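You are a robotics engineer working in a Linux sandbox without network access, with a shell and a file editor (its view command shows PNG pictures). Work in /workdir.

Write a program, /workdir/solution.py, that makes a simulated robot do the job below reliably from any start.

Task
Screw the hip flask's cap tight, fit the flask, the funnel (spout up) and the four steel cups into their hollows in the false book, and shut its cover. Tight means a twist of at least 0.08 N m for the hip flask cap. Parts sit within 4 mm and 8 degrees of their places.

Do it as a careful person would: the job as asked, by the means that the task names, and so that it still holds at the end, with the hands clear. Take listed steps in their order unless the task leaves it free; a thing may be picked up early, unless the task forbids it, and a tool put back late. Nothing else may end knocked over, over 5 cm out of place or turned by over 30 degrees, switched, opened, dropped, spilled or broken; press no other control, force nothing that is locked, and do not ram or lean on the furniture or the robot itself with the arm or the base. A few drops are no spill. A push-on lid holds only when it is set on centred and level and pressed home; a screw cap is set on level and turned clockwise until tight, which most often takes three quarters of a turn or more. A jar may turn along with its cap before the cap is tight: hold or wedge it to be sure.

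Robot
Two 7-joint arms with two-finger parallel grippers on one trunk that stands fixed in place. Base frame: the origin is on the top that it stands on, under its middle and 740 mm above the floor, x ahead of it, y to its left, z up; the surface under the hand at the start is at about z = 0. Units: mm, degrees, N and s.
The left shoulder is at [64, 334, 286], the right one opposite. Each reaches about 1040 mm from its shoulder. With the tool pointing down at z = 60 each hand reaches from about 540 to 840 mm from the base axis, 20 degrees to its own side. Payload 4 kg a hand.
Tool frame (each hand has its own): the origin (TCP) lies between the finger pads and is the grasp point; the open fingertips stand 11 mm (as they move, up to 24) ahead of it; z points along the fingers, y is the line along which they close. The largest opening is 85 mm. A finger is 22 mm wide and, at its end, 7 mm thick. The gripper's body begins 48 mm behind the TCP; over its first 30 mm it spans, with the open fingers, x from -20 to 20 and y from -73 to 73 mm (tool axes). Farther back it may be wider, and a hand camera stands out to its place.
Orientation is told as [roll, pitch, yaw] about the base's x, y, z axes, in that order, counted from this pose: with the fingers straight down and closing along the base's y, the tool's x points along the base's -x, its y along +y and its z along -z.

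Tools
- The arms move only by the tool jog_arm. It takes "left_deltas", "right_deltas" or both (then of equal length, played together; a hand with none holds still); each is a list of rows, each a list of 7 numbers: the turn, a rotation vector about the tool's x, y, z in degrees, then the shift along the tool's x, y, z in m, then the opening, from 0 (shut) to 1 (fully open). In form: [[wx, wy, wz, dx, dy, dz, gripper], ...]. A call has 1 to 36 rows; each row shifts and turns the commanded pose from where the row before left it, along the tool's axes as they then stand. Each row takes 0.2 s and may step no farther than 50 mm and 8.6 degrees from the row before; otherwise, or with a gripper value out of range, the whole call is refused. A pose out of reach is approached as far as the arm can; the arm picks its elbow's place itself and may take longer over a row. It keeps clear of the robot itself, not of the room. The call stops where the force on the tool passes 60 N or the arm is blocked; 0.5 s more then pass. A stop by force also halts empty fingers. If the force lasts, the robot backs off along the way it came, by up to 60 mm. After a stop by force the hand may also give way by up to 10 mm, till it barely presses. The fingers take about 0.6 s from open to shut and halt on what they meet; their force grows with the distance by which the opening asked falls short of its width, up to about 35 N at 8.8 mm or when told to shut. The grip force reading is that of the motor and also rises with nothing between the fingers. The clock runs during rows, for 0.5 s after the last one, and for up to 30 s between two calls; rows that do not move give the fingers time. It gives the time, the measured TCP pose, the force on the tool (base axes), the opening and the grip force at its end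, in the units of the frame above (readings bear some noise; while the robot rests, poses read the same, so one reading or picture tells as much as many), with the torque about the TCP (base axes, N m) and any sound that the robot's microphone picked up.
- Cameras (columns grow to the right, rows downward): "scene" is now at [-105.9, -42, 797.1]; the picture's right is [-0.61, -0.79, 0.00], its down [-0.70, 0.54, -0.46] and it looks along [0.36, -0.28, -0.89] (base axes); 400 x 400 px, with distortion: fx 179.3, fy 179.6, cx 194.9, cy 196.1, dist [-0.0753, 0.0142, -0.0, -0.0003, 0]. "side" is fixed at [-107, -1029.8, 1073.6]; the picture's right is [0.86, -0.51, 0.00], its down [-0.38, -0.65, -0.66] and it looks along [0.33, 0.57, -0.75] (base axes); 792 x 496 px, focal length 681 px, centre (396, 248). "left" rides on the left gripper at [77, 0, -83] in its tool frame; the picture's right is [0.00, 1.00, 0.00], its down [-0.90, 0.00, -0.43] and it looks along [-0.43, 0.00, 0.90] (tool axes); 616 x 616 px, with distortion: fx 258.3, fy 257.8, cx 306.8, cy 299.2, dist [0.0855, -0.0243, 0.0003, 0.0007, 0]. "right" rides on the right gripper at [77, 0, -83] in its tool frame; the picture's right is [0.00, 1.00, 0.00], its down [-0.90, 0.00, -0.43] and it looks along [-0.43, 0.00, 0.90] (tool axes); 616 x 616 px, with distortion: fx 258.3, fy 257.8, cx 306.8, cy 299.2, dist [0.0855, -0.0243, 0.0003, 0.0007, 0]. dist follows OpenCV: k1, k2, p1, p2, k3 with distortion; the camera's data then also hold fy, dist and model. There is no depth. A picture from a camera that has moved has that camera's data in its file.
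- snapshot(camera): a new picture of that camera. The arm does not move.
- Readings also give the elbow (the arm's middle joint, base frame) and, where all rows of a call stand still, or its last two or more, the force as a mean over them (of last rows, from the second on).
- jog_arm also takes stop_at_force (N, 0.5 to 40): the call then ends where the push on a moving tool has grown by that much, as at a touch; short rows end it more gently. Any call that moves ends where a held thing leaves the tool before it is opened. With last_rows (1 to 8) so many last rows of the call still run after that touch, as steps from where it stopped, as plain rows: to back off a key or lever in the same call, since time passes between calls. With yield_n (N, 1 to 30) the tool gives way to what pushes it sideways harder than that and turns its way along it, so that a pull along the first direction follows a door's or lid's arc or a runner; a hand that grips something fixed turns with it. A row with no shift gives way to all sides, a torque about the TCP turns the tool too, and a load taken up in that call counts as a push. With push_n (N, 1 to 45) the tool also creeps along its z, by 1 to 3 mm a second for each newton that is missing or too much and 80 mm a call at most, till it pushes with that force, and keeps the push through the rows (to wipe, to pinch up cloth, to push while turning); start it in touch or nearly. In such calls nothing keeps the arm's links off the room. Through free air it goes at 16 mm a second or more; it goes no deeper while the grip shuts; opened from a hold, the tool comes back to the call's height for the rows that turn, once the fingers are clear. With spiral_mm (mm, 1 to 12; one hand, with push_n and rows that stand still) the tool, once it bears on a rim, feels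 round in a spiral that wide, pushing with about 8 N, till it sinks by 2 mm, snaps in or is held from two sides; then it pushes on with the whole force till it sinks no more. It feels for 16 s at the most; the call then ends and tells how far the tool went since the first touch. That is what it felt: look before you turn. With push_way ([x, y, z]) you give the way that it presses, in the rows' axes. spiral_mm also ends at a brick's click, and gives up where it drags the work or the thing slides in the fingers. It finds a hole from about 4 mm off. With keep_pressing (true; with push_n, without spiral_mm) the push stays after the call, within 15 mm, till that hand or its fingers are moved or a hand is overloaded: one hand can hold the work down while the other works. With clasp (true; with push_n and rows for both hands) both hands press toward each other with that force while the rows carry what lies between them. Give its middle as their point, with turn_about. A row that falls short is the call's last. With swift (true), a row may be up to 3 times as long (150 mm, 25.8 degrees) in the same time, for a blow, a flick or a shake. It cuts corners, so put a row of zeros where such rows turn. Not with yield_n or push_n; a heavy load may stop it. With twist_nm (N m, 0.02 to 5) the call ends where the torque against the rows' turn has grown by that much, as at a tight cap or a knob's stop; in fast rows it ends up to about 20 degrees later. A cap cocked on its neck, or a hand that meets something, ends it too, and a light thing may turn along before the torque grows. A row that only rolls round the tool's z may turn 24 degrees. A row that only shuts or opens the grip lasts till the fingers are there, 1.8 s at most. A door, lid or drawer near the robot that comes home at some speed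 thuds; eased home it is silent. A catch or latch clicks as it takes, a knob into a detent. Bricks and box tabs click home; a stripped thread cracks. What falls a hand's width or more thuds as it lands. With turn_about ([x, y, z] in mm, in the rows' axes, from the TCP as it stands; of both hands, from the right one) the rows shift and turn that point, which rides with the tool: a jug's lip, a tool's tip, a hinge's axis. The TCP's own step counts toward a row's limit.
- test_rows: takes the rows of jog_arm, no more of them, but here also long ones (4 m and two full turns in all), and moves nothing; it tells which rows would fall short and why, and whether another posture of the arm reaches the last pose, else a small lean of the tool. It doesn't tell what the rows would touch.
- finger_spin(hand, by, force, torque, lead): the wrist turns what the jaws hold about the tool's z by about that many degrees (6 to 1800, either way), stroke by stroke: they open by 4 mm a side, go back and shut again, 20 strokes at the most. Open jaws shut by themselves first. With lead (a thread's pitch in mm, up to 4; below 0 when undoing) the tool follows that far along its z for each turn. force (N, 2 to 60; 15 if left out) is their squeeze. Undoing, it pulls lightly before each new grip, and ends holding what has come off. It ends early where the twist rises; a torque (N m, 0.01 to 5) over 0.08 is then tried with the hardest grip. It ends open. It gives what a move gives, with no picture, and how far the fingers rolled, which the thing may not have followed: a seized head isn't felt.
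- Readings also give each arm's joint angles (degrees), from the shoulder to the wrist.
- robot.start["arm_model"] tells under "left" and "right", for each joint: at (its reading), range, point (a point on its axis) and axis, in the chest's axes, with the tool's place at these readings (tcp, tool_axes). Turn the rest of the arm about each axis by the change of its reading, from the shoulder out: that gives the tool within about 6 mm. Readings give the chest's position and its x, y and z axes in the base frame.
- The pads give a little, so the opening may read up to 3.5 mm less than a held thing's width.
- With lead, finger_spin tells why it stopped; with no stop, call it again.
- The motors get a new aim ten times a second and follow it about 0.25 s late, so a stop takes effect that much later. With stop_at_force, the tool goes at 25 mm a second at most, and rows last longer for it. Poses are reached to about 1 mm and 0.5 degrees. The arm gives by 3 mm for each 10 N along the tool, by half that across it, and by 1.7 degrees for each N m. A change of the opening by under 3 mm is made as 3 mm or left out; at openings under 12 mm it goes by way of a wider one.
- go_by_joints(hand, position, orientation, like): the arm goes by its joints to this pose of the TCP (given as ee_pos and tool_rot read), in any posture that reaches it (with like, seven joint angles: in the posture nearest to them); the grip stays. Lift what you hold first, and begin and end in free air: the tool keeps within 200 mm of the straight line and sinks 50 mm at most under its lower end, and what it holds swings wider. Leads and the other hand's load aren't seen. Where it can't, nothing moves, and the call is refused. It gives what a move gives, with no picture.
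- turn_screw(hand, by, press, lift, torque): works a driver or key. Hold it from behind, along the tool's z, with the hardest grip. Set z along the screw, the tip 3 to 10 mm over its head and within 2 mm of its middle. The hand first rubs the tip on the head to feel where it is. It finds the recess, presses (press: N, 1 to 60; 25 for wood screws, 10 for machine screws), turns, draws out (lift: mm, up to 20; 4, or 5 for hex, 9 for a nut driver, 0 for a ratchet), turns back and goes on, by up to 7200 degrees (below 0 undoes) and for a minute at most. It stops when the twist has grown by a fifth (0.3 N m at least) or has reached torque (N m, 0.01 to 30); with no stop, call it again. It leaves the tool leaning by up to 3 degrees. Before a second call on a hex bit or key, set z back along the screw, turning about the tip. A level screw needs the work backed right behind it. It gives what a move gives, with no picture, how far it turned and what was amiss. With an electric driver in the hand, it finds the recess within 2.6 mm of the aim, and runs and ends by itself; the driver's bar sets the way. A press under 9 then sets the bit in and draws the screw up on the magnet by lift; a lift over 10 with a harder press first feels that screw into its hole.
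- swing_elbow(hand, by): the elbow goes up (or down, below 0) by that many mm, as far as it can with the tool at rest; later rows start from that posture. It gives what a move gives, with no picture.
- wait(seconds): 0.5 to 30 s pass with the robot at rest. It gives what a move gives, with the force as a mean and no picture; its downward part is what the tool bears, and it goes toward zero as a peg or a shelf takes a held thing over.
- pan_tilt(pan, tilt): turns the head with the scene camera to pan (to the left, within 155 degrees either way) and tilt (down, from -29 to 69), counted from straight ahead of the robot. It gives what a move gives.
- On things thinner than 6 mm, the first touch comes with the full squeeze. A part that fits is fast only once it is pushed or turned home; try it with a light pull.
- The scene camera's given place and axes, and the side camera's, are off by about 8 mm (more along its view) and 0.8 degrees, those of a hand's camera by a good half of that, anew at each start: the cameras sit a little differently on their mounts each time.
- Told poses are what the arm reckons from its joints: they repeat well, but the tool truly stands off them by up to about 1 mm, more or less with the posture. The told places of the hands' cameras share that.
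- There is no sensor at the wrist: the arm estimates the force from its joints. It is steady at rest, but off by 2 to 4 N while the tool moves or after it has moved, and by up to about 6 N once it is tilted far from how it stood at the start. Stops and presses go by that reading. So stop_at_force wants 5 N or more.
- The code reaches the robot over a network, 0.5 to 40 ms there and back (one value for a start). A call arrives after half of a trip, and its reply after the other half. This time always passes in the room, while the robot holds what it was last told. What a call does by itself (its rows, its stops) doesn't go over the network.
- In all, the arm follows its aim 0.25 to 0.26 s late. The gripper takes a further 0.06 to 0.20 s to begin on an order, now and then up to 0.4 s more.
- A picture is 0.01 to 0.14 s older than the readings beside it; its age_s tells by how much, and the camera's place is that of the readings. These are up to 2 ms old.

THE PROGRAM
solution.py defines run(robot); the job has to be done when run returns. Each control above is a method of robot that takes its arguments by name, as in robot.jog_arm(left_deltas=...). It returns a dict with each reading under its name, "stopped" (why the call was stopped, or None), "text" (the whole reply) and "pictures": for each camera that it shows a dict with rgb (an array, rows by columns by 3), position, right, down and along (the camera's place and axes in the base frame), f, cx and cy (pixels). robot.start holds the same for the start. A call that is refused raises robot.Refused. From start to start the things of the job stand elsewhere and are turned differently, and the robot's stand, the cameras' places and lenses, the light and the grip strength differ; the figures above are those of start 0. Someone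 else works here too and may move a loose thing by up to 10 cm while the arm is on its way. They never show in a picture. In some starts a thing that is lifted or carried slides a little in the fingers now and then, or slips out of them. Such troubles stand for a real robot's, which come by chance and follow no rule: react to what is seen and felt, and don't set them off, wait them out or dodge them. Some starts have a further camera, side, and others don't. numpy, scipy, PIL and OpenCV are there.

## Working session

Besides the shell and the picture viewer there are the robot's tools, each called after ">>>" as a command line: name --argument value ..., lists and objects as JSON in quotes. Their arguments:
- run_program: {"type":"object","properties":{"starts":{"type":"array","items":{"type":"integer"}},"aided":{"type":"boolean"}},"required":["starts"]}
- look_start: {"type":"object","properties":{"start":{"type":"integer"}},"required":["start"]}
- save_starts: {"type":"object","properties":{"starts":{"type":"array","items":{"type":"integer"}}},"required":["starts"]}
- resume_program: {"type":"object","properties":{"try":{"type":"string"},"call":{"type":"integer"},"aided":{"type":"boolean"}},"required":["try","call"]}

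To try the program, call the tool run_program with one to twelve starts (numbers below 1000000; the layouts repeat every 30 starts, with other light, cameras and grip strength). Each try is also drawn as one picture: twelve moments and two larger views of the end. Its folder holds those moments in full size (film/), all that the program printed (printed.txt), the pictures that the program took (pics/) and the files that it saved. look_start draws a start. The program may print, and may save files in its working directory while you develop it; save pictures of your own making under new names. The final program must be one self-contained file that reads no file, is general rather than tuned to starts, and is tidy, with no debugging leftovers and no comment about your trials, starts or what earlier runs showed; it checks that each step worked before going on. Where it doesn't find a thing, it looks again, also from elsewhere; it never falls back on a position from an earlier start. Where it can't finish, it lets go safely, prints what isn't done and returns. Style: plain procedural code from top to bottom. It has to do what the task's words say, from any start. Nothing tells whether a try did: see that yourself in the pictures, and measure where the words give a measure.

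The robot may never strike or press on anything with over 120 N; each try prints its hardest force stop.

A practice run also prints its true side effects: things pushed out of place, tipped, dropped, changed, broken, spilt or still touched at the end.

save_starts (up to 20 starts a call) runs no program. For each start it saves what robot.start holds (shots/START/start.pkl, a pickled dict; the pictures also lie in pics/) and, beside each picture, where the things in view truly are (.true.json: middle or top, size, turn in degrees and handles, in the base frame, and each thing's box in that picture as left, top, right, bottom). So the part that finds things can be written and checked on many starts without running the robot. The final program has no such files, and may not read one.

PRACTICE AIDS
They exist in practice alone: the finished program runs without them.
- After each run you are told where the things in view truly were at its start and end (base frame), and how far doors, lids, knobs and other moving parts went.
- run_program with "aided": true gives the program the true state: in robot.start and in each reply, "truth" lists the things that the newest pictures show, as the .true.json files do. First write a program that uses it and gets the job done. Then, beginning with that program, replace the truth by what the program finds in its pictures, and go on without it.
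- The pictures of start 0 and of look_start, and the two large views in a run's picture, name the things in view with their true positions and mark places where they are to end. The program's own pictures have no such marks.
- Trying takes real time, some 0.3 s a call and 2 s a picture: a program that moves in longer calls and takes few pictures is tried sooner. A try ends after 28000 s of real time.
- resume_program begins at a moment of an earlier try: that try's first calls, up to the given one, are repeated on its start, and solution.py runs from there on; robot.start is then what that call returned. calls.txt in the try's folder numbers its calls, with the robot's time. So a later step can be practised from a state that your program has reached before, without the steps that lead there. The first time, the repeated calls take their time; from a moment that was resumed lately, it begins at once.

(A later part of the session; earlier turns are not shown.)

```bash
cd /workdir && cat src/50_find.py src/60_look.py
```

```text
# ---------------------------------------------------------------- finding the things

def edge_field(view, blur):
    """For each pixel, the doubled direction across the edge there, about 1 long on a clear edge's middle line."""
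    if blur not in view.fields:
        smooth = cv2.GaussianBlur(view.colour, (0, 0), 0.6) * np.float32([1, 1.3, 0.7])
        across, down = cv2.Scharr(smooth, -1, 1, 0) / 32, cv2.Scharr(smooth, -1, 0, 1) / 32
        xx, yy, xy = np.sum(across ** 2, -1), np.sum(down ** 2, -1), np.sum(across * down, -1)
        strength = np.sqrt(xx + yy) + 1e-6
        field = np.stack([xx - yy, 2 * xy], -1) / (strength * np.sqrt(2 * cv2.GaussianBlur(xx + yy, (0, 0), 2) + 0.04 ** 2))[..., None]
        view.fields[blur] = cv2.GaussianBlur(field, (0, 0), blur) if blur else field
    return view.fields[blur]


def edges_in_sight(kind, pose, views, bodies):
    """For each view that shows a fair part of the thing: the view, and the points and directions of the edges."""
    sights = []
    for view in views:
        points, along = outline(kind, apply(inverse(pose), eye(view)))
        shows = in_sight(view, apply(pose, points), bodies[id(view)])
        if shows.mean() > 0.25:
            sights.append((view, apply(pose, points[shows]), along[shows] @ pose[:3, :3].T))
    return sights


def agreement(sights, changes, blur):
    """How well the edges fit the pictures after each of the small changes of pose: about 0 by chance, 1 at best."""
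    total, count = np.zeros(len(changes)), 6.0
    for view, points, along in sights:
        x, y = unit(project(view, points + 0.1 * along) - project(view, points)).T
        field = sample(edge_field(view, blur), project(view, apply(changes, points).astype(np.float32)))
        total += field[..., 0] @ (y * y - x * x) - field[..., 1] @ (2 * x * y)
        count += len(points)
    return total / count


def screens_near(place, views, without=()):
    """For each view, the bodies that may hide something near the place."""
    things = [body for thing in W.things if not any(thing is other for other in without) for body in thing_solids(thing)]
    return {id(view): [body for body in view.screens + things if hidden(eye(view), place, [body], 70)[0]] for view in views}


def refine(kind, pose, views, bodies, axes, spread, stiffness=0.0):
    """Climb to the best fit nearby, by shifts and turns along the axes of the given frame that are about spread large."""
    spread = np.array(spread, float)
    wide = np.stack(combinations(*[np.linspace(-2, 2, 2 * int(size / step) + 1) * (size >= step)
                                   for size, step in zip(spread, (0.6, 0.6, 0.6, 2, 2, 2))]), -1)
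    near = np.stack(combinations(*[(-1 / max(size, 1), 0, 1 / max(size, 1)) if size else (0,) for size in spread]), -1)
    found, start, score = np.zeros(6), pose, 0.0
    for rounds, blur in (([wide, near, near / 2], 1.2), ([near / n for n in (2, 2, 4, 4, 8, 16)], 0)):
        sights = edges_in_sight(kind, pose, views, bodies)
        for tries in rounds:
            steps = found + tries
            poses = axes @ nudge(steps * spread) @ inverse(axes) @ start
            scores = agreement(sights, poses @ inverse(pose), blur)
            best = np.argmax(scores - (stiffness + 1e-6) * np.sum(steps ** 2, 1))
            found, score = steps[best], scores[best]
        pose = poses[best]
    return pose, score


def fit_resting(kind, lean, place, views, bodies, reach=21.0):
    """The best pose near a place of a thing that rests there in the given way, and its score."""
    is_round = "flask" not in kind and lean % 180 == 0
    yaws = [0] if is_round else np.arange(0, 360 if lean else 180, 10 if "flask" in kind else 20)
    shifts = shift(*combinations(*[np.arange(-reach, reach + 1, 3)] * 2))
    rough = []
    for pose in frame(place) @ turn("z", yaws) @ resting(kind, lean):
        scores = agreement(edges_in_sight(kind, pose, views, bodies), shifts, 1.2)
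        rough.append((scores.max(), shifts[np.argmax(scores)] @ pose))
    fits = [refine(kind, pose, views, bodies, frame(apply(pose, MIDDLE[kind] * UP)), (1.5, 1.5, 0, 0, 0, 0 if is_round else 4))
            for _, pose in sorted(rough, key=lambda found: -found[0])[:3]]
    return max(fits, key=lambda fit: fit[1])


def oddness(view, points):
    """How much the picture changes along the wood's grain at the points of a grid laid along it; NaN if unseen."""
    colour = ndimage.gaussian_filter(sample(view.colour, project(view, points)), (0.8, 0.8, 0), order=(1, 0, 0))
    odd = np.clip(length(colour * [1, 1.5, 0.7]) * 12 - 0.25, 0, 1)
    seen = in_sight(view, points) & (length(points - eye(view)) < 600)
    coarse = hidden(eye(view), points[::2, ::2], view.screens + [block(W.book, (-90, 90), (-122, 122), (0, WALL_TOP))], 6)
    seen &= ~np.kron(coarse, np.ones((2, 2), bool))[:len(seen), :seen.shape[1]]
    seen = ndimage.binary_erosion(seen, iterations=2)
    share = ndimage.gaussian_filter(seen.astype(float), 4)
    return np.where(share > 0.6, ndimage.gaussian_filter(odd * seen, 4), np.nan)


def odd_places(views, pitch=2.5):
    """Places on the table where the pictures show something other than wood, the clearest first."""
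    corners = apply(turn("z", -W.grain) @ W.table, [(x, y, 0) for x in W.table_x for y in W.table_y])
    points = grid_points(turn("z", W.grain), *np.c_[corners.min(0), corners.max(0)][:2], pitch, 14)
    for view in views:
        if "odd" not in view.fields:
            view.fields["odd"] = oddness(view, points)
    odd = np.ma.masked_invalid([view.fields["odd"] for view in views])
    odd = np.exp(np.ma.log(odd + 0.02).mean(0)).filled(0) * on_table(points, 12)
    peaks = (odd == ndimage.maximum_filter(odd, 13)) & (odd > 0.07)
    return points[peaks][np.argsort(-odd[peaks])] * (1, 1, 0)


def best_views(place, views, count=4):
    """The views that show a place best."""
    around = place + np.array([(0, 0, 15), (15, 0, 5), (-15, 0, 5), (0, 15, 5), (0, -15, 5)])
    views = [view for view in views if in_sight(view, around, view.screens).sum() > 3]
    views.sort(key=lambda view: length(eye(view) - place))
    return [view for view in views[:count] if length(eye(view) - place) < 620]


def identify(place, views, choices):
    """Of the choices of kind and lean, the thing that best fits the pictures of a place, and its score."""
    views = best_views(place, views)
    bodies, found = screens_near(place, views), (None, 0.0)
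    taken = [body for thing in W.things for body in thing_solids(thing)] + book_solids() + stand_solids()
    for kind, lean in choices if views else ():
        pose, score = fit_resting(kind, lean, place, views, bodies, 48 if "flask" in kind else 27)
        thing = new_thing(kind, pose, views)
        if score > found[1] and min(distance_to(body, middle_of(thing)) for body in taken) > 5:
            found = thing, score
    return found


def missing():
    kinds = list(W.parts)
    for thing in W.things:
        kinds.remove(thing.kind)
    return kinds


def explained(place):
    return any(distance_to(body, place + 12 * UP) < 22 for thing in W.things for body in thing_solids(thing))


# ---------------------------------------------------------------- looking about

def go_to_best(hand, joints, costs, what):
    """Travel to the cheapest of the postures to which there is a way."""
    for index in np.argsort(costs)[:min(np.isfinite(costs).sum(), 6)]:
        way = find_way(hand, joints[index])
        if way is not None:
            return travel(hand, joints[index], way)
    raise Trouble(f"the {hand} hand cannot get {what}")


def posture_costs(hand, poses, berth=20.0):
    """The joints for poses in free air and the cost of going there, which is infinite where the arm cannot be."""
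    joints, costs = solve(hand, poses), np.full(len(poses), np.inf)
    able = in_range(joints)
    if able.any():
        load = None if W.held[hand] is None else load_spheres(W.held[hand])
        room = clearance(hand, joints[able], W.reading[hand + "_width"], obstacles(hand), load)
        costs[able] = np.where(room > berth, effort(joints_now(hand), joints[able]) + strain(joints[able]), np.inf)
    return joints, costs


def hovering(hand, radii, heights, yaws):
    """Poses all round an arm's foot, with the tool pointing down."""
    heading, radius, height, yaw = combinations(np.arange(-150, 151, 15), radii, heights, yaws)
    return shift(*W.shoulder[hand][:2]) @ turn("z", heading) @ shift(radius, 0, height) @ hand_down(yaw)


def park(hand):
    """Draw an arm in and turn it away from the work."""
    if W.parked[hand] is W.aim[hand]:
        return
    poses = hovering(hand, (185,), (340,), (-90, 0, 90))
    joints, costs = posture_costs(hand, poses)
    places = apply(poses, [(0, 0, 0), CAMERA_PLACE])[..., :2]
    work = [W.book[:2, 3], W.shoulder[OTHER[hand]][:2] / 2]
    away = np.min([length(places - place).min(1) for place in work], 0)
    go_to_best(hand, joints, costs - np.minimum(away, 450) / 25, "out of the way")
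    W.parked[hand] = W.aim[hand]


def look(hand):
    """Take a picture with a hand's camera, and make sure by it that the book is where it was."""
    view = snapshot(hand)
    if hand in W.calibrated and W.cover > 80 and match_book_edges(view, W.book, 2)[3] > 150:
        book, count, share = fit_book([view], W.book, (6, 3, 2))
        if share > 0.5 and length(step_between(W.book, book)) < 1.5:
            W.book_views += [view] * (count > 140 and len(W.book_views) < 14)
        elif share > 0.5:
            W.book, W.book_views = book, []
        else:
            before = W.book
            if find_book([view], 0.4) and fit_book([view], W.book, (2,))[2] > 0.5:
                W.book_views = []
                raise Trouble("the book has been moved")
            W.book = before
    return view


def look_at(hand, point, distance, unlike=(), without=(), apart=28.0):
    """Take a picture of a point, from another direction and with the hand turned otherwise than in the views unlike."""
    yaw, tilt, aside, scale = combinations(np.arange(0, 360, 20), (-40, -20, 0, 20, 40), (-0.45, 0, 0.45), (1, 1.3, 1.7))
    rays = unit(np.stack([np.full_like(aside, -0.43), aside, np.full_like(aside, 0.9)], -1))
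    poses = frame(point) @ hand_down(yaw, tilt) @ frame(-CAMERA_PLACE - (distance * scale)[:, None] * rays)
    joints, costs = posture_costs(hand, poses)
    eyes = apply(poses, CAMERA_PLACE)
    costs += 4 * scale + np.abs(aside) + np.abs(tilt) / 25 + np.maximum(angle_between(eyes - point, UP) - 45, 0) / 6
    for offset in [(0, 0, 0), (16, 0, 0), (-16, 0, 0), (0, 16, 0), (0, -16, 0)]:
        costs += 4 * hidden(eyes, point + offset, [body for body in obstacles(hand, without) if body.name != "unseen"])
    for view in unlike:
        costs += np.maximum(apart - angle_between(eyes - point, eye(view) - point), 0) / 3
        costs += np.maximum(2.5 * apart - angle_between(poses[:, :3, 1], view.tool[:3, 1]), 0) / 12
        costs += np.maximum(distance / 2 - length(poses[:, :3, 3] - view.tool[:3, 3]), 0) / 15
    go_to_best(hand, joints, costs, "a view")
    return look(hand)


def find_book(views, least=0.55):
    """Find the book afresh in whichever picture shows it best. Tells whether one did."""
    (match, book), view = max(((spot_book(view), view) for view in views), key=lambda found: found[0][0])
    if match > least:
        W.book = fit_book([view], book)[0] if view.name in OTHER else book
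    return match > least


def calibrate(hand):
    """Measure the book's pose and the camera's seat on the hand together, from pictures with the hand turned."""
    for _ in range(3):
        views = []
        for _ in range(3):
            views.append(look_at(hand, apply(W.book, (0, 0, 25)), 270, views))
        for depth in (0, 20, -20):
            W.mount[hand] = shift(z=depth)
            if find_book(views):
                W.book = fit_book(views, W.book, calibrate=hand)[0]
                if min(fit_book([view], W.book, (2,))[2] for view in views) > 0.65:
                    W.book_views += views
                    W.calibrated.add(hand)
                    return refit_camera(hand)
        W.mount[hand] = np.eye(4)
        find_book([views[-1], snapshot("scene")])
    raise Trouble(f"the {hand} camera's pictures of the book do not agree")


def refit_camera(hand):
    if sum(view.name == hand for view in W.book_views) >= 3:
        W.book = fit_book(W.book_views, W.book, (6, 4, 3, 2, 2), hand)[0]


def use(hand):
    """Make a hand the one at work."""
    if W.held[OTHER[hand]] is None:
        park(OTHER[hand])
    if hand not in W.calibrated:
        calibrate(hand)


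def change_cost(hand):
    """About how many seconds it takes to make a hand the one at work."""
    return 8.0 * (W.parked[OTHER[hand]] is not W.aim[OTHER[hand]]) + 8.0 * (hand not in W.calibrated)


def covered(pose, cells, bodies):
    """Which cells of the table a hand's camera sees well from each of the tool poses."""
    eyes = apply(pose, [CAMERA_PLACE])
    x, y, z = np.moveaxis(apply(inverse(pose @ frame(CAMERA_PLACE) @ turn("y", -25.5)), cells), -1, 0)
    good = (np.abs(y) < 1.0 * z) & (x < 0.95 * z) & (x > -0.08 * z) & (length(cells - eyes) < 520)
    return good & (angle_between(eyes - cells, UP) < 52) & ~hidden(eyes, cells, bodies)


def survey(hand, cells, views, least_gain):
    """Add pictures to the views till the cells of the table have been seen from two places, as far as it pays."""
    poses = hovering(hand, (240, 380, 520, 640), (230,), np.arange(0, 360, 45))
    sees = covered(poses, cells, book_solids() + stand_solids() + arm_solids(OTHER[hand]))
    for _ in range(10):
        wanted = np.maximum(2 - sum((covered(view.tool, cells, view.screens) for view in views), np.zeros(len(cells))), 0)
        gain = sees @ wanted
        for view in views:
            gain[(length(apply(poses, CAMERA_PLACE) - eye(view)) < 100) & (view.cover == W.cover)] = 0
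        joints, costs = posture_costs(hand, poses)
        costs = np.where(gain >= least_gain, (costs + 3) / np.maximum(gain, 1), np.inf)
        if np.isinf(costs).all():
            return
        go_to_best(hand, joints, costs, "a view of the table")
        views.append(look(hand))


def close_views(hand, place, count=2):
    views = []
    for _ in range(count):
        views.append(look_at(hand, place, 170, views, apart=45))
    return views


def find_things(hand, views, dismissed):
    """Add the missing things that the views show. What is doubtful or not upright is first looked at from close by."""
    places = odd_places(views)[:24]
    every = [(kind, lean) for kind in sorted(set(W.parts)) for lean in LEANS[kind]]
    for choices in ([(kind, 0) for kind in ("cup", "funnel", "cap")], [(kind, lean) for kind, lean in every if "flask" in kind],
                    [(kind, lean) for kind, lean in every if "flask" not in kind]):
        for place in places:
            if explained(place) or not any(kind in missing() for kind, _ in choices):
                continue
            thing, score = identify(place, views, choices)
            if thing is None or thing.kind not in missing() or score < 0.4:
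                continue
            sure = score > 0.52 and len(thing.views) > 1 and (thing.pose[2, 2] > 0.9 or "flask" in thing.kind)
            if not sure or thing.kind == "cap":
                place = middle_of(thing)
                if len(choices) == 3 and not sure or any(length(place - other) < 15 for other in dismissed):
                    continue
                dismissed.append(place)
                thing, score = identify(place * (1, 1, 0), close_views(hand, place, 1 if sure else 3) + views, every)
            if score > 0.45 and thing.kind in missing():
                W.things.append(thing)


def search(hand, near=None):
    """Find the missing things: near a place if one is given, then all over the table, then under the cover."""
    cells = table_cells()
    x, y, _ = apply(inverse(W.book), cells).T
    under_cover = cells[(x < -100) & (x > -260) & (np.abs(y) < 130)]
    W.clutter = [block(W.table, W.table_x, W.table_y, (0, 115 if any("flask" in kind for kind in missing()) else 40), name="unseen")]
    use(hand)
    views, dismissed = [view for view in W.book_views if not W.things], []
    rounds = [(cells, 60), (cells, 5), (under_cover, 3)]
    for area, least_gain in rounds if near is None else [(cells[length(cells - near) < 170], 8)] + rounds:
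        if area is under_cover and W.cover > 100:
            swing_cover(COVER_UPRIGHT)
            use(hand)
        survey(hand, area, views, least_gain)
        refit_camera(hand)
        find_things(hand, views, dismissed)
        if not missing():
            break
    W.clutter = []


def table_cells(pitch=30, z=12.0):
    return grid_points(W.table, np.add(W.table_x, (20, -10)), np.add(W.table_y, (20, -10)), pitch, z).reshape(-1, 3)


def find_workplace():
    """Find the book and the table, turning the head if need be."""
    views = [make_view(name, W.robot.start["pictures"][name]) for name in ("scene", "left", "right")]
    pan, tilt = W.reading["head pan, tilt"]
    for further in (45, -45, 90, -90, None):
        if find_book(views):
            return find_table(views)
        if further is None:
            raise Trouble("the book is not to be seen")
        W.reading = W.robot.pan_tilt(pan=float(np.clip(pan + further, -150, 150)), tilt=tilt)
        views.append(snapshot("scene"))
```

```bash
cd /workdir && cat src/70_carry.py src/75_cover.py
```

```text
# ---------------------------------------------------------------- planning grips

BACK_OFF, LIFT = 70.0, 55.0


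def new_grip(tip, tilt, width, yaw=0, cost=0.0, packs=False):
    """A grip with the middle of the fingertips at tip (along the heading yaw, and up) in the thing's frame.

    packs tells whether the thing can be set into its hollow with it.
    """
    pose = turn("z", yaw) @ shift(tip[0], 0, tip[1]) @ hand_down(0, tilt) @ shift(z=-fingertip(width))
    return Record(pose=pose, tilt=tilt, width=width, cost=cost, packs=packs)


def past(height, depth, tilt):
    """Where the fingertips are when they reach depth beyond a height on the thing's axis."""
    return -depth * np.sin(np.radians(tilt)), height - depth * np.cos(np.radians(tilt))


def grips_for(kind):
    """The grips from above, more or less tilted, and those from the side by which a thing is turned over."""
    tilts = {tilt: (tilt / 18) ** 2 for tilt in (0, 15, -15, 30, -30, 45, -45)}
    if kind == "cup":
        return ([new_grip(past(36, 11, tilt), tilt, 37, 0, cost, True) for tilt, cost in {**tilts, 60: 12}.items()]
                + [new_grip(past(36, 11, tilt), tilt, 37, 0, 9) for tilt in (85, -85)]
                + [new_grip(past(20, 6, tilt), tilt, 33, 0, 9) for tilt in (120, 135, -135)])
    if kind == "funnel":
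        return ([new_grip(past(31, 5.5 * np.cos(np.radians(tilt)), tilt), tilt, 8.6, 0, 2 * cost, True) for tilt, cost in tilts.items()]
                + [new_grip((-8.5, 11.7), 60, 38, 0, 30)] + [new_grip(past(4, 8, tilt), tilt, 38, 0, 9) for tilt in (110, -110)])
    if kind == "cap":
        sines = {tilt: np.sin(np.radians(tilt)) for tilt in tilts}
        return ([new_grip((-7 * sines[tilt], 2.4 + 11 * abs(sines[tilt])), tilt, 18.5, 0, cost, tilt == 0) for tilt, cost in tilts.items()]
                + [new_grip((side * x, z), side * tilt, 18.5, 0, cost) for side in (1, -1)
                   for x, z, tilt, cost in ((0, 10, 45, 18), (-2.2, 11.7, 60, 9), (-6.5, 7.5, 90, 4), (-2.2, 3.3, 120, 9))])
    return ([new_grip(past(80, 10, tilt), tilt, 58, 90, cost / 2) for tilt, cost in {**tilts, 60: 12}.items()]
            + [new_grip(past(82, 8, tilt), tilt, 20, 0, cost / 2) for tilt, cost in tilts.items() if kind == "flask"]
            + [new_grip(past(47, depth, side * (90 - lean)), side * (90 - lean), 58, 90, (lean / 12) ** 2, abs(lean) <= 20)
               for lean, depth in ((0, 6), (10, 6), (-10, 6), (20, 4.5), (-20, 4.5), (30, 2.8), (-30, 2.8)) for side in (1, -1)])


def spun(kind, poses):
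    """The poses, each with all the turns about the thing's axis that leave it looking the same."""
    return np.asarray(poses)[..., None, :, :] @ turn("z", np.arange(0, 360, 180 if "flask" in kind else 15))


def grip_costs(hand, kind, poses, grip, bodies, slack):
    """What it costs to take up or set down a thing in each of the poses with a grip, and the joints at each.

    The fingers come and go along the tool's axis, opened wider by slack; the thing goes straight up or down.
    """
    tools = (poses @ grip.pose).reshape(-1, 4, 4)
    costs, joints = np.full(len(tools), np.inf), np.zeros((len(tools), 6))
    level = np.flatnonzero((np.abs(tools[:, 2, 1]) < 0.13) & (tools[:, 2, 2] < -0.05))
    if len(level):
        path = [shift(z=z) @ tools[level] for z in (LIFT, 20)] + [tools[level] @ shift(z=-z) for z in (0, 15, 35, BACK_OFF)]
        run, able = follow(hand, np.stack(path, 1))
        level, run = level[able], run[able]
    if len(level):
        load = load_spheres(Record(kind=kind, grip=grip.pose))
        empty = clearance(hand, run[:, 2:].reshape(-1, 6), grip.width + slack, bodies).reshape(-1, 4)
        loaded = clearance(hand, run[:, :2].reshape(-1, 6), grip.width, bodies, load).reshape(-1, 2)
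        room = np.minimum(empty.min(1), loaded.min(1))
        costs[level] = np.where(room > 0.5, 2 * strain(run).max(1) + 12 / np.maximum(room, 0.5), np.inf)
        joints[level] = run[:, 2]
    for shunned_hand, pose in W.shunned:
        alike = (length(tools[:, :3, 3] - pose[:3, 3]) < 25) & (np.abs(tools[:, :3, :3] - pose[:3, :3]).max((1, 2)) < 0.35)
        costs += 15 * alike * (shunned_hand == hand)
    return costs.reshape(poses.shape[:-2]), joints.reshape(poses.shape[:-2] + (6,))


def grip_obstacles(hand, thing):
    bodies = obstacles(hand, [thing], other_arm=W.held[OTHER[hand]] is not None and W.held[OTHER[hand]] is not thing)
    return [body for body in bodies if body.name != "insert"]


def free_spots(thing, room):
    """Places on the table with room round them, out of the cover's reach and away from the edges."""
    spots = table_cells(50, 0)
    spots = spots[on_table(spots, 110)]
    bodies = stand_solids()[:2] + [block(W.book, (-250, 90), (-122, 122), (0, 140))]
    bodies += [body for other in W.things if other is not thing for body in thing_solids(other)]
    free = np.min([distance_to(body, spots + 15 * UP) for body in bodies], 0) > room
    return spots[free & (np.min([length((spots - foot)[:, :2]) for foot in W.shoulder.values()], 0) > 280)]


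def ways_to_take(thing):
    """For each hand and grip with which the thing can be had, the best way, as (cost, hand, grip, pose, joints)."""
    for hand in OTHER:
        if W.held[hand] is thing:
            return [(0.0, hand, Record(**{**vars(W.grip[hand]), "pose": thing.grip}), thing.pose, joints_now(hand))]
    ways, poses = [], spun(thing.kind, thing.pose)
    for hand in [hand for hand in OTHER if W.held[hand] is None]:
        bodies = grip_obstacles(hand, thing)
        for grip in grips_for(thing.kind):
            costs, joints = grip_costs(hand, thing.kind, poses, grip, bodies, 14)
            costs = costs + effort(joints_now(hand), joints) / 2 + grip.cost + change_cost(hand)
            best = np.argmin(costs)
            if np.isfinite(costs[best]):
                ways.append((costs[best], hand, grip, poses[best], joints[best]))
    return ways


def best_move(thing, ways, targets, extra=0.0):
    """The cheapest way to bring the thing to one of the target poses, each of which may bear an extra cost."""
    best, targets = Record(cost=np.inf), spun(thing.kind, targets)
    for cost, hand, grip, pose, first in sorted(ways, key=lambda way: way[0]):
        if cost + np.min(extra) < best.cost:
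            costs, joints = grip_costs(hand, thing.kind, targets, grip, grip_obstacles(hand, thing), 4)
            costs = cost + costs + effort(first, joints) / 2 + np.reshape(extra, (-1, 1))
            index = np.unravel_index(np.argmin(costs), costs.shape)
            if costs[index] < best.cost:
                best = Record(cost=costs[index], hand=hand, grip=grip, start=pose, target=targets[index], index=index[0])
    return best


def relay_poses(thing, onward):
    """Poses on the table from which the thing can be taken with one of the onward (cost, hand, grip), and their costs."""
    spots = free_spots(thing, 95 if "flask" in thing.kind else 70)
    reach = np.min([np.abs(length((spots - W.shoulder[hand])[:, :2]) - 450) for _, hand, _ in onward], 0)
    detour = length(spots - thing.pose[:3, 3]) + length(spots - W.book[:3, 3]) / 2 + reach
    spots = spots[np.argsort(detour)[:40:2]]
    rests = [turn("z", yaw) @ resting(thing.kind, lean) for lean in LEANS[thing.kind]
             if lean == 0 or "flask" in thing.kind or lean < 180 and thing.pose[2, 2] < 0.8
             for yaw in (range(0, 360, 30) if lean or "flask" in thing.kind else (0,))]
    poses = (frame(spots)[:, None] @ np.array(rests)).reshape(-1, 4, 4)
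    costs = [cost + grip_costs(hand, thing.kind, spun(thing.kind, poses), grip, grip_obstacles(hand, thing), 14)[0].min(1)
             for cost, hand, grip in sorted(onward, key=lambda way: way[0])[:8]]
    return poses, np.min(costs, 0)


def plan_carry(thing, targets, extra=0.0, packing=False):
    """The next move toward one of the targets: straight there, or to where the thing can be gripped anew.

    The move names the angle at which it needs the cover.
    """
    plans, now = [Record(cost=np.inf)], W.cover
    try:
        for cover, toll in ((now, 0), (other_cover_angle(), 18)):
            if min(plan.cost for plan in plans) < toll + 4:
                break
            W.cover = cover
            ways = ways_to_take(thing)
            plans.append(best_move(thing, [way for way in ways if way[2].packs or not packing], targets, extra + toll))
            plans[-1].cover, plans[-1].final = cover, True
            if ways and min(plan.cost for plan in plans) > toll + 30:
                onward = [(np.min(grip_costs(hand, thing.kind, spun(thing.kind, targets), grip, grip_obstacles(hand, thing), 4)[0].min(1)
                                  + extra) + grip.cost + 8 * (hand not in W.calibrated), hand, grip)
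                          for hand in OTHER for grip in grips_for(thing.kind) if grip.packs or not packing]
                poses, costs = relay_poses(thing, onward)
                plans.append(best_move(thing, ways, poses, costs + toll + 25))
                plans[-1].cover, plans[-1].final = cover, False
    finally:
        W.cover = now
    best = min(plans, key=lambda plan: plan.cost)
    if np.isinf(best.cost):
        raise Trouble(f"there is no way to move the {thing.kind}")
    return best


# ---------------------------------------------------------------- taking up and setting down

def lose(thing, why):
    """Note that a thing is not where it was taken to be, so that it is searched for."""
    for hand in OTHER:
        if W.held[hand] is thing:
            W.held[hand] = None
    W.things = [other for other in W.things if other is not thing]
    W.last_seen = middle_of(thing) * (1, 1, 0)
    raise Trouble(f"the {thing.kind} {why}")


def check_resting(hand, thing):
    """Look whether a thing still rests where it did, and measure its pose anew."""
    view, axes = look(hand), frame(middle_of(thing))
    views = thing.views[:2] + [view]
    bodies = screens_near(axes[:3, 3], views, [thing])
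    turning = 0 if "flask" not in thing.kind and abs(thing.pose[2, 2]) > 0.99 else 2
    if not edges_in_sight(thing.kind, thing.pose, [view], bodies):
        return
    pose, score = refine(thing.kind, thing.pose, [view], bodies, axes, (2.5, 2.5, 0, 0, 0, turning), 0.004)
    if score < 0.33:
        lose(thing, "is not where it was")
    if length(step_between(thing.pose, pose)) > 2.5:
        views = [view]
    thing.pose = refine(thing.kind, pose, views, bodies, axes, (0.5, 0.5, 0, 0, 0, turning / 2))[0]
    thing.views = views[::-1]


def check_held(hand):
    """Look how the held thing now sits in the fingers. Gives the picture."""
    thing = W.held[hand]
    if W.reading[hand + "_width"] < W.grip[hand].width - 5:
        lose(thing, "has slipped out of the fingers")
    view = look(hand)
    axes = view.tool @ shift(z=fingertip(W.grip[hand].width) - 8)
    bodies = screens_near(axes[:3, 3], [view], [thing])
    pose, score = refine(thing.kind, thing.pose, [view], bodies, axes, (3, 0.59, 3, 0, 6, 0), 0.02)
    if score > 0.25:
        thing.pose, thing.grip = pose, inverse(pose) @ view.tool
    return view


def settle(hand, pose):
    """Go to a pose nearby as exactly as the joints allow."""
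    move(hand, [pose], 6, rest=1)
    for _ in range(2):
        if length(step_between(pose, tool_pose(hand))[:3]) > 0.5:
            correct(hand)
            move(hand, [pose], 6, rest=1)


def take(hand, thing, grip, pose):
    """Close the fingers on a thing that rests in the given one of its like poses."""
    use(hand)
    thing.pose = pose
    set_opening(hand, grip.width + 14)
    W.shunned.append((hand, pose @ grip.pose))
    travel(hand, follow(hand, pose @ grip.pose @ shift(z=[0, -BACK_OFF]))[0][1])
    check_resting(hand, thing)
    tool = thing.pose @ grip.pose
    if not robot_accepts(hand, [tool @ shift(z=-35), tool, shift(z=20) @ tool]):
        raise Trouble(f"the {hand} arm cannot reach the {thing.kind} that way")
    move(hand, [tool @ shift(z=-BACK_OFF + 10), tool @ shift(z=-32)], 14)
    correct(hand)
    move(hand, [tool @ shift(z=-28), tool], 5, stop_at_force=12)
    if length(step_between(tool, tool_pose(hand))[:3]) > 0.8:
        settle(hand, tool)
    set_opening(hand, max(grip.width - 10, 0), 4)
    if abs(W.reading[hand + "_width"] - grip.width) > 4.5:
        let_go(hand, grip.width + 14)
        lose(thing, "did not come to lie between the fingers")
    W.shunned.pop()
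    W.held[hand], W.grip[hand] = thing, grip
    seat = inverse(tool_pose(hand)) @ thing.pose
    thing.grip = grip.pose @ shift(*(inverse(grip.pose)[:3, 3] - seat[:3, 3]) * (1, 0, 1))
    thing.views, thing.hollow = [], None


def let_go(hand, opening):
    thing, W.held[hand] = W.held[hand], None
    if thing is not None:
        thing.grip = None
    set_opening(hand, opening)
    move(hand, [W.aim[hand] @ shift(z=-20)], 7)
    move(hand, [W.aim[hand] @ shift(z=20 - BACK_OFF)], 20, rest=1)


def lift(hand):
    move(hand, [shift(z=z) @ W.aim[hand] for z in (3, 10, LIFT)], 16, rest=1)
    check_held(hand)


def set_down(hand, target, in_book):
    """Bring the held thing over a target, line it up, lower it till it bears, and let go."""
    thing, seat = W.held[hand], inverse(W.book) @ target
    W.shunned.append((hand, target @ thing.grip))
    travel(hand, follow(hand, shift(z=[0, LIFT]) @ target @ thing.grip)[0][1])
    check_held(hand)
    for _ in range(4):
        target = W.book @ seat if in_book else target
        move(hand, [shift(z=16 if in_book else 8) @ target @ thing.grip], 12, rest=1)
        if in_book:
            book, count, _ = fit_book([check_held(hand)], W.book, (4, 3, 2))
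            target = (book if count > 40 else W.book) @ seat
            settle(hand, shift(z=14) @ target @ thing.grip)
        tool = target @ thing.grip
        jog(hand, [shift(z=-1.5) @ tool], 3, stop_at_force=7)
        if tool_pose(hand)[2, 3] < tool[2, 3] + 3.5:
            break
    else:
        move(hand, [shift(z=LIFT) @ tool], 12)
        raise Trouble(f"the {thing.kind} does not go down into its place")
    if W.reading[hand + "_width"] < W.grip[hand].width - 5:
        lose(thing, "has slipped out of the fingers")
    W.shunned.pop()
    let_go(hand, W.grip[hand].width + (5 if in_book else 9))
    thing.pose = target
    check_resting(hand, thing)


def make_move(thing, plan, in_book=False):
    if W.held[plan.hand] is not thing:
        take(plan.hand, thing, plan.grip, plan.start)
    if apply(thing.pose, hull_points(thing.kind))[:, 2].min() < 30:
        lift(plan.hand)
    set_down(plan.hand, plan.target, in_book)


def carry(thing, targets, extra=0.0, packing=False):
    """Bring a thing to one of the targets. Gives that target's index."""
    for _ in range(5):
        plan = plan_carry(thing, targets, extra, packing)
        if abs(plan.cover - W.cover) > 20:
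            swing_cover(plan.cover)
        if W.held[OTHER[plan.hand]] is None:
            park(OTHER[plan.hand])
        make_move(thing, plan, packing and plan.final)
        if plan.final:
            return plan.index
    raise Trouble(f"the {thing.kind} does not get any nearer to its place")


# ---------------------------------------------------------------- the cover

FORK_OPENING = 40.0


def other_cover_angle():
    """The cover stays put wide open, and by the friction of its hinge also upright."""
    return COVER_UPRIGHT if W.cover > 120 else COVER_OPEN


def fork_poses(start, end, place, heading, swivel, flip):
    """Tool poses in which the open fingers, astride an edge of the cover, swing it from one angle to another.

    The edge's place and outward heading are in the cover's frame. The finger on the cover's lower side bears it.
    """
    angle = np.linspace(start, end, int(abs(end - start) / 4) + 2)
    bearing = np.interp(angle, (74, 88) if end < start else (97, 112), (1, -1))
    angle, bearing = np.r_[start, angle, end], np.r_[0.3 * bearing[0] * (start > 120), bearing, bearing[-1] * (end < 20)]
    lean = np.clip(0.6 * (90 - angle), -28, 52)
    swivel = swivel - 0.45 * heading * np.sin(np.radians(angle))
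    depth = np.interp(angle, (3.5, 5, 8, 12), (5, 6, 10, 14)) - 9 * np.abs(np.sin(np.radians(swivel)))
    edge = cover_frame(angle) @ shift(*place) @ turn("z", heading) @ turn("y", -lean)
    tips = edge @ shift(-depth, 0, bearing * (FORK_OPENING / 2 - 2)) @ turn("z", swivel)
    poses = tips @ pointing((0, 0, 0), (-1, 0, 0), (0, 0, flip)) @ shift(z=-fingertip(FORK_OPENING))
    if end < 20:
        poses[-1] = frame(9 * (W.book @ turn("z", heading))[:3, 0]) @ poses[-1]
    return np.array([poses[0] @ shift(z=-45), *poses, poses[-1] @ shift(z=-45)])


def plan_swing(end):
    """Ways to swing the cover to an angle, as (cost, hand, poses, first posture), the best first."""
    edges = [((COVER_WIDTH, y), 0) for y in (-85, -40, 40, 85)] + [((155, 122 * side), 90 * side) for side in (-1, 1)]
    plans = []
    for hand in OTHER:
        bodies = obstacles(hand, cover=False, other_arm=False)
        for (place, heading), swivel, flip in product(edges, (-40, -20, 0, 20, 40), (-1, 1)):
            poses = fork_poses(W.cover, end, place, heading, swivel, flip)
            joints, able = follow(hand, poses)
            if able:
                room = clearance(hand, joints, FORK_OPENING, [body for body in bodies if body.name != "book"]).min()
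                cost = effort(joints_now(hand), joints[0]) + 3 * strain(joints).max() + abs(swivel) / 10 + abs(heading) / 45
                if room > 4:
                    plans.append((cost + 40 / room + change_cost(hand), hand, poses, joints[0]))
    return sorted(plans, key=lambda plan: plan[0])


def swing_cover(end):
    for _, hand, poses, first in plan_swing(end)[:8]:
        use(hand)
        set_opening(hand, FORK_OPENING)
        way = find_way(hand, first)
        if way is not None:
            travel(hand, first, way)
            if robot_accepts(hand, poses[1:]):
                move(hand, poses[1:3], 12)
                W.cover = end
                move(hand, poses[3:-4], 14)
                move(hand, poses[-4:-1], 3, rest=1)
                move(hand, poses[-1:], 20)
                return hand
    raise Trouble("no hand can swing the cover")
```

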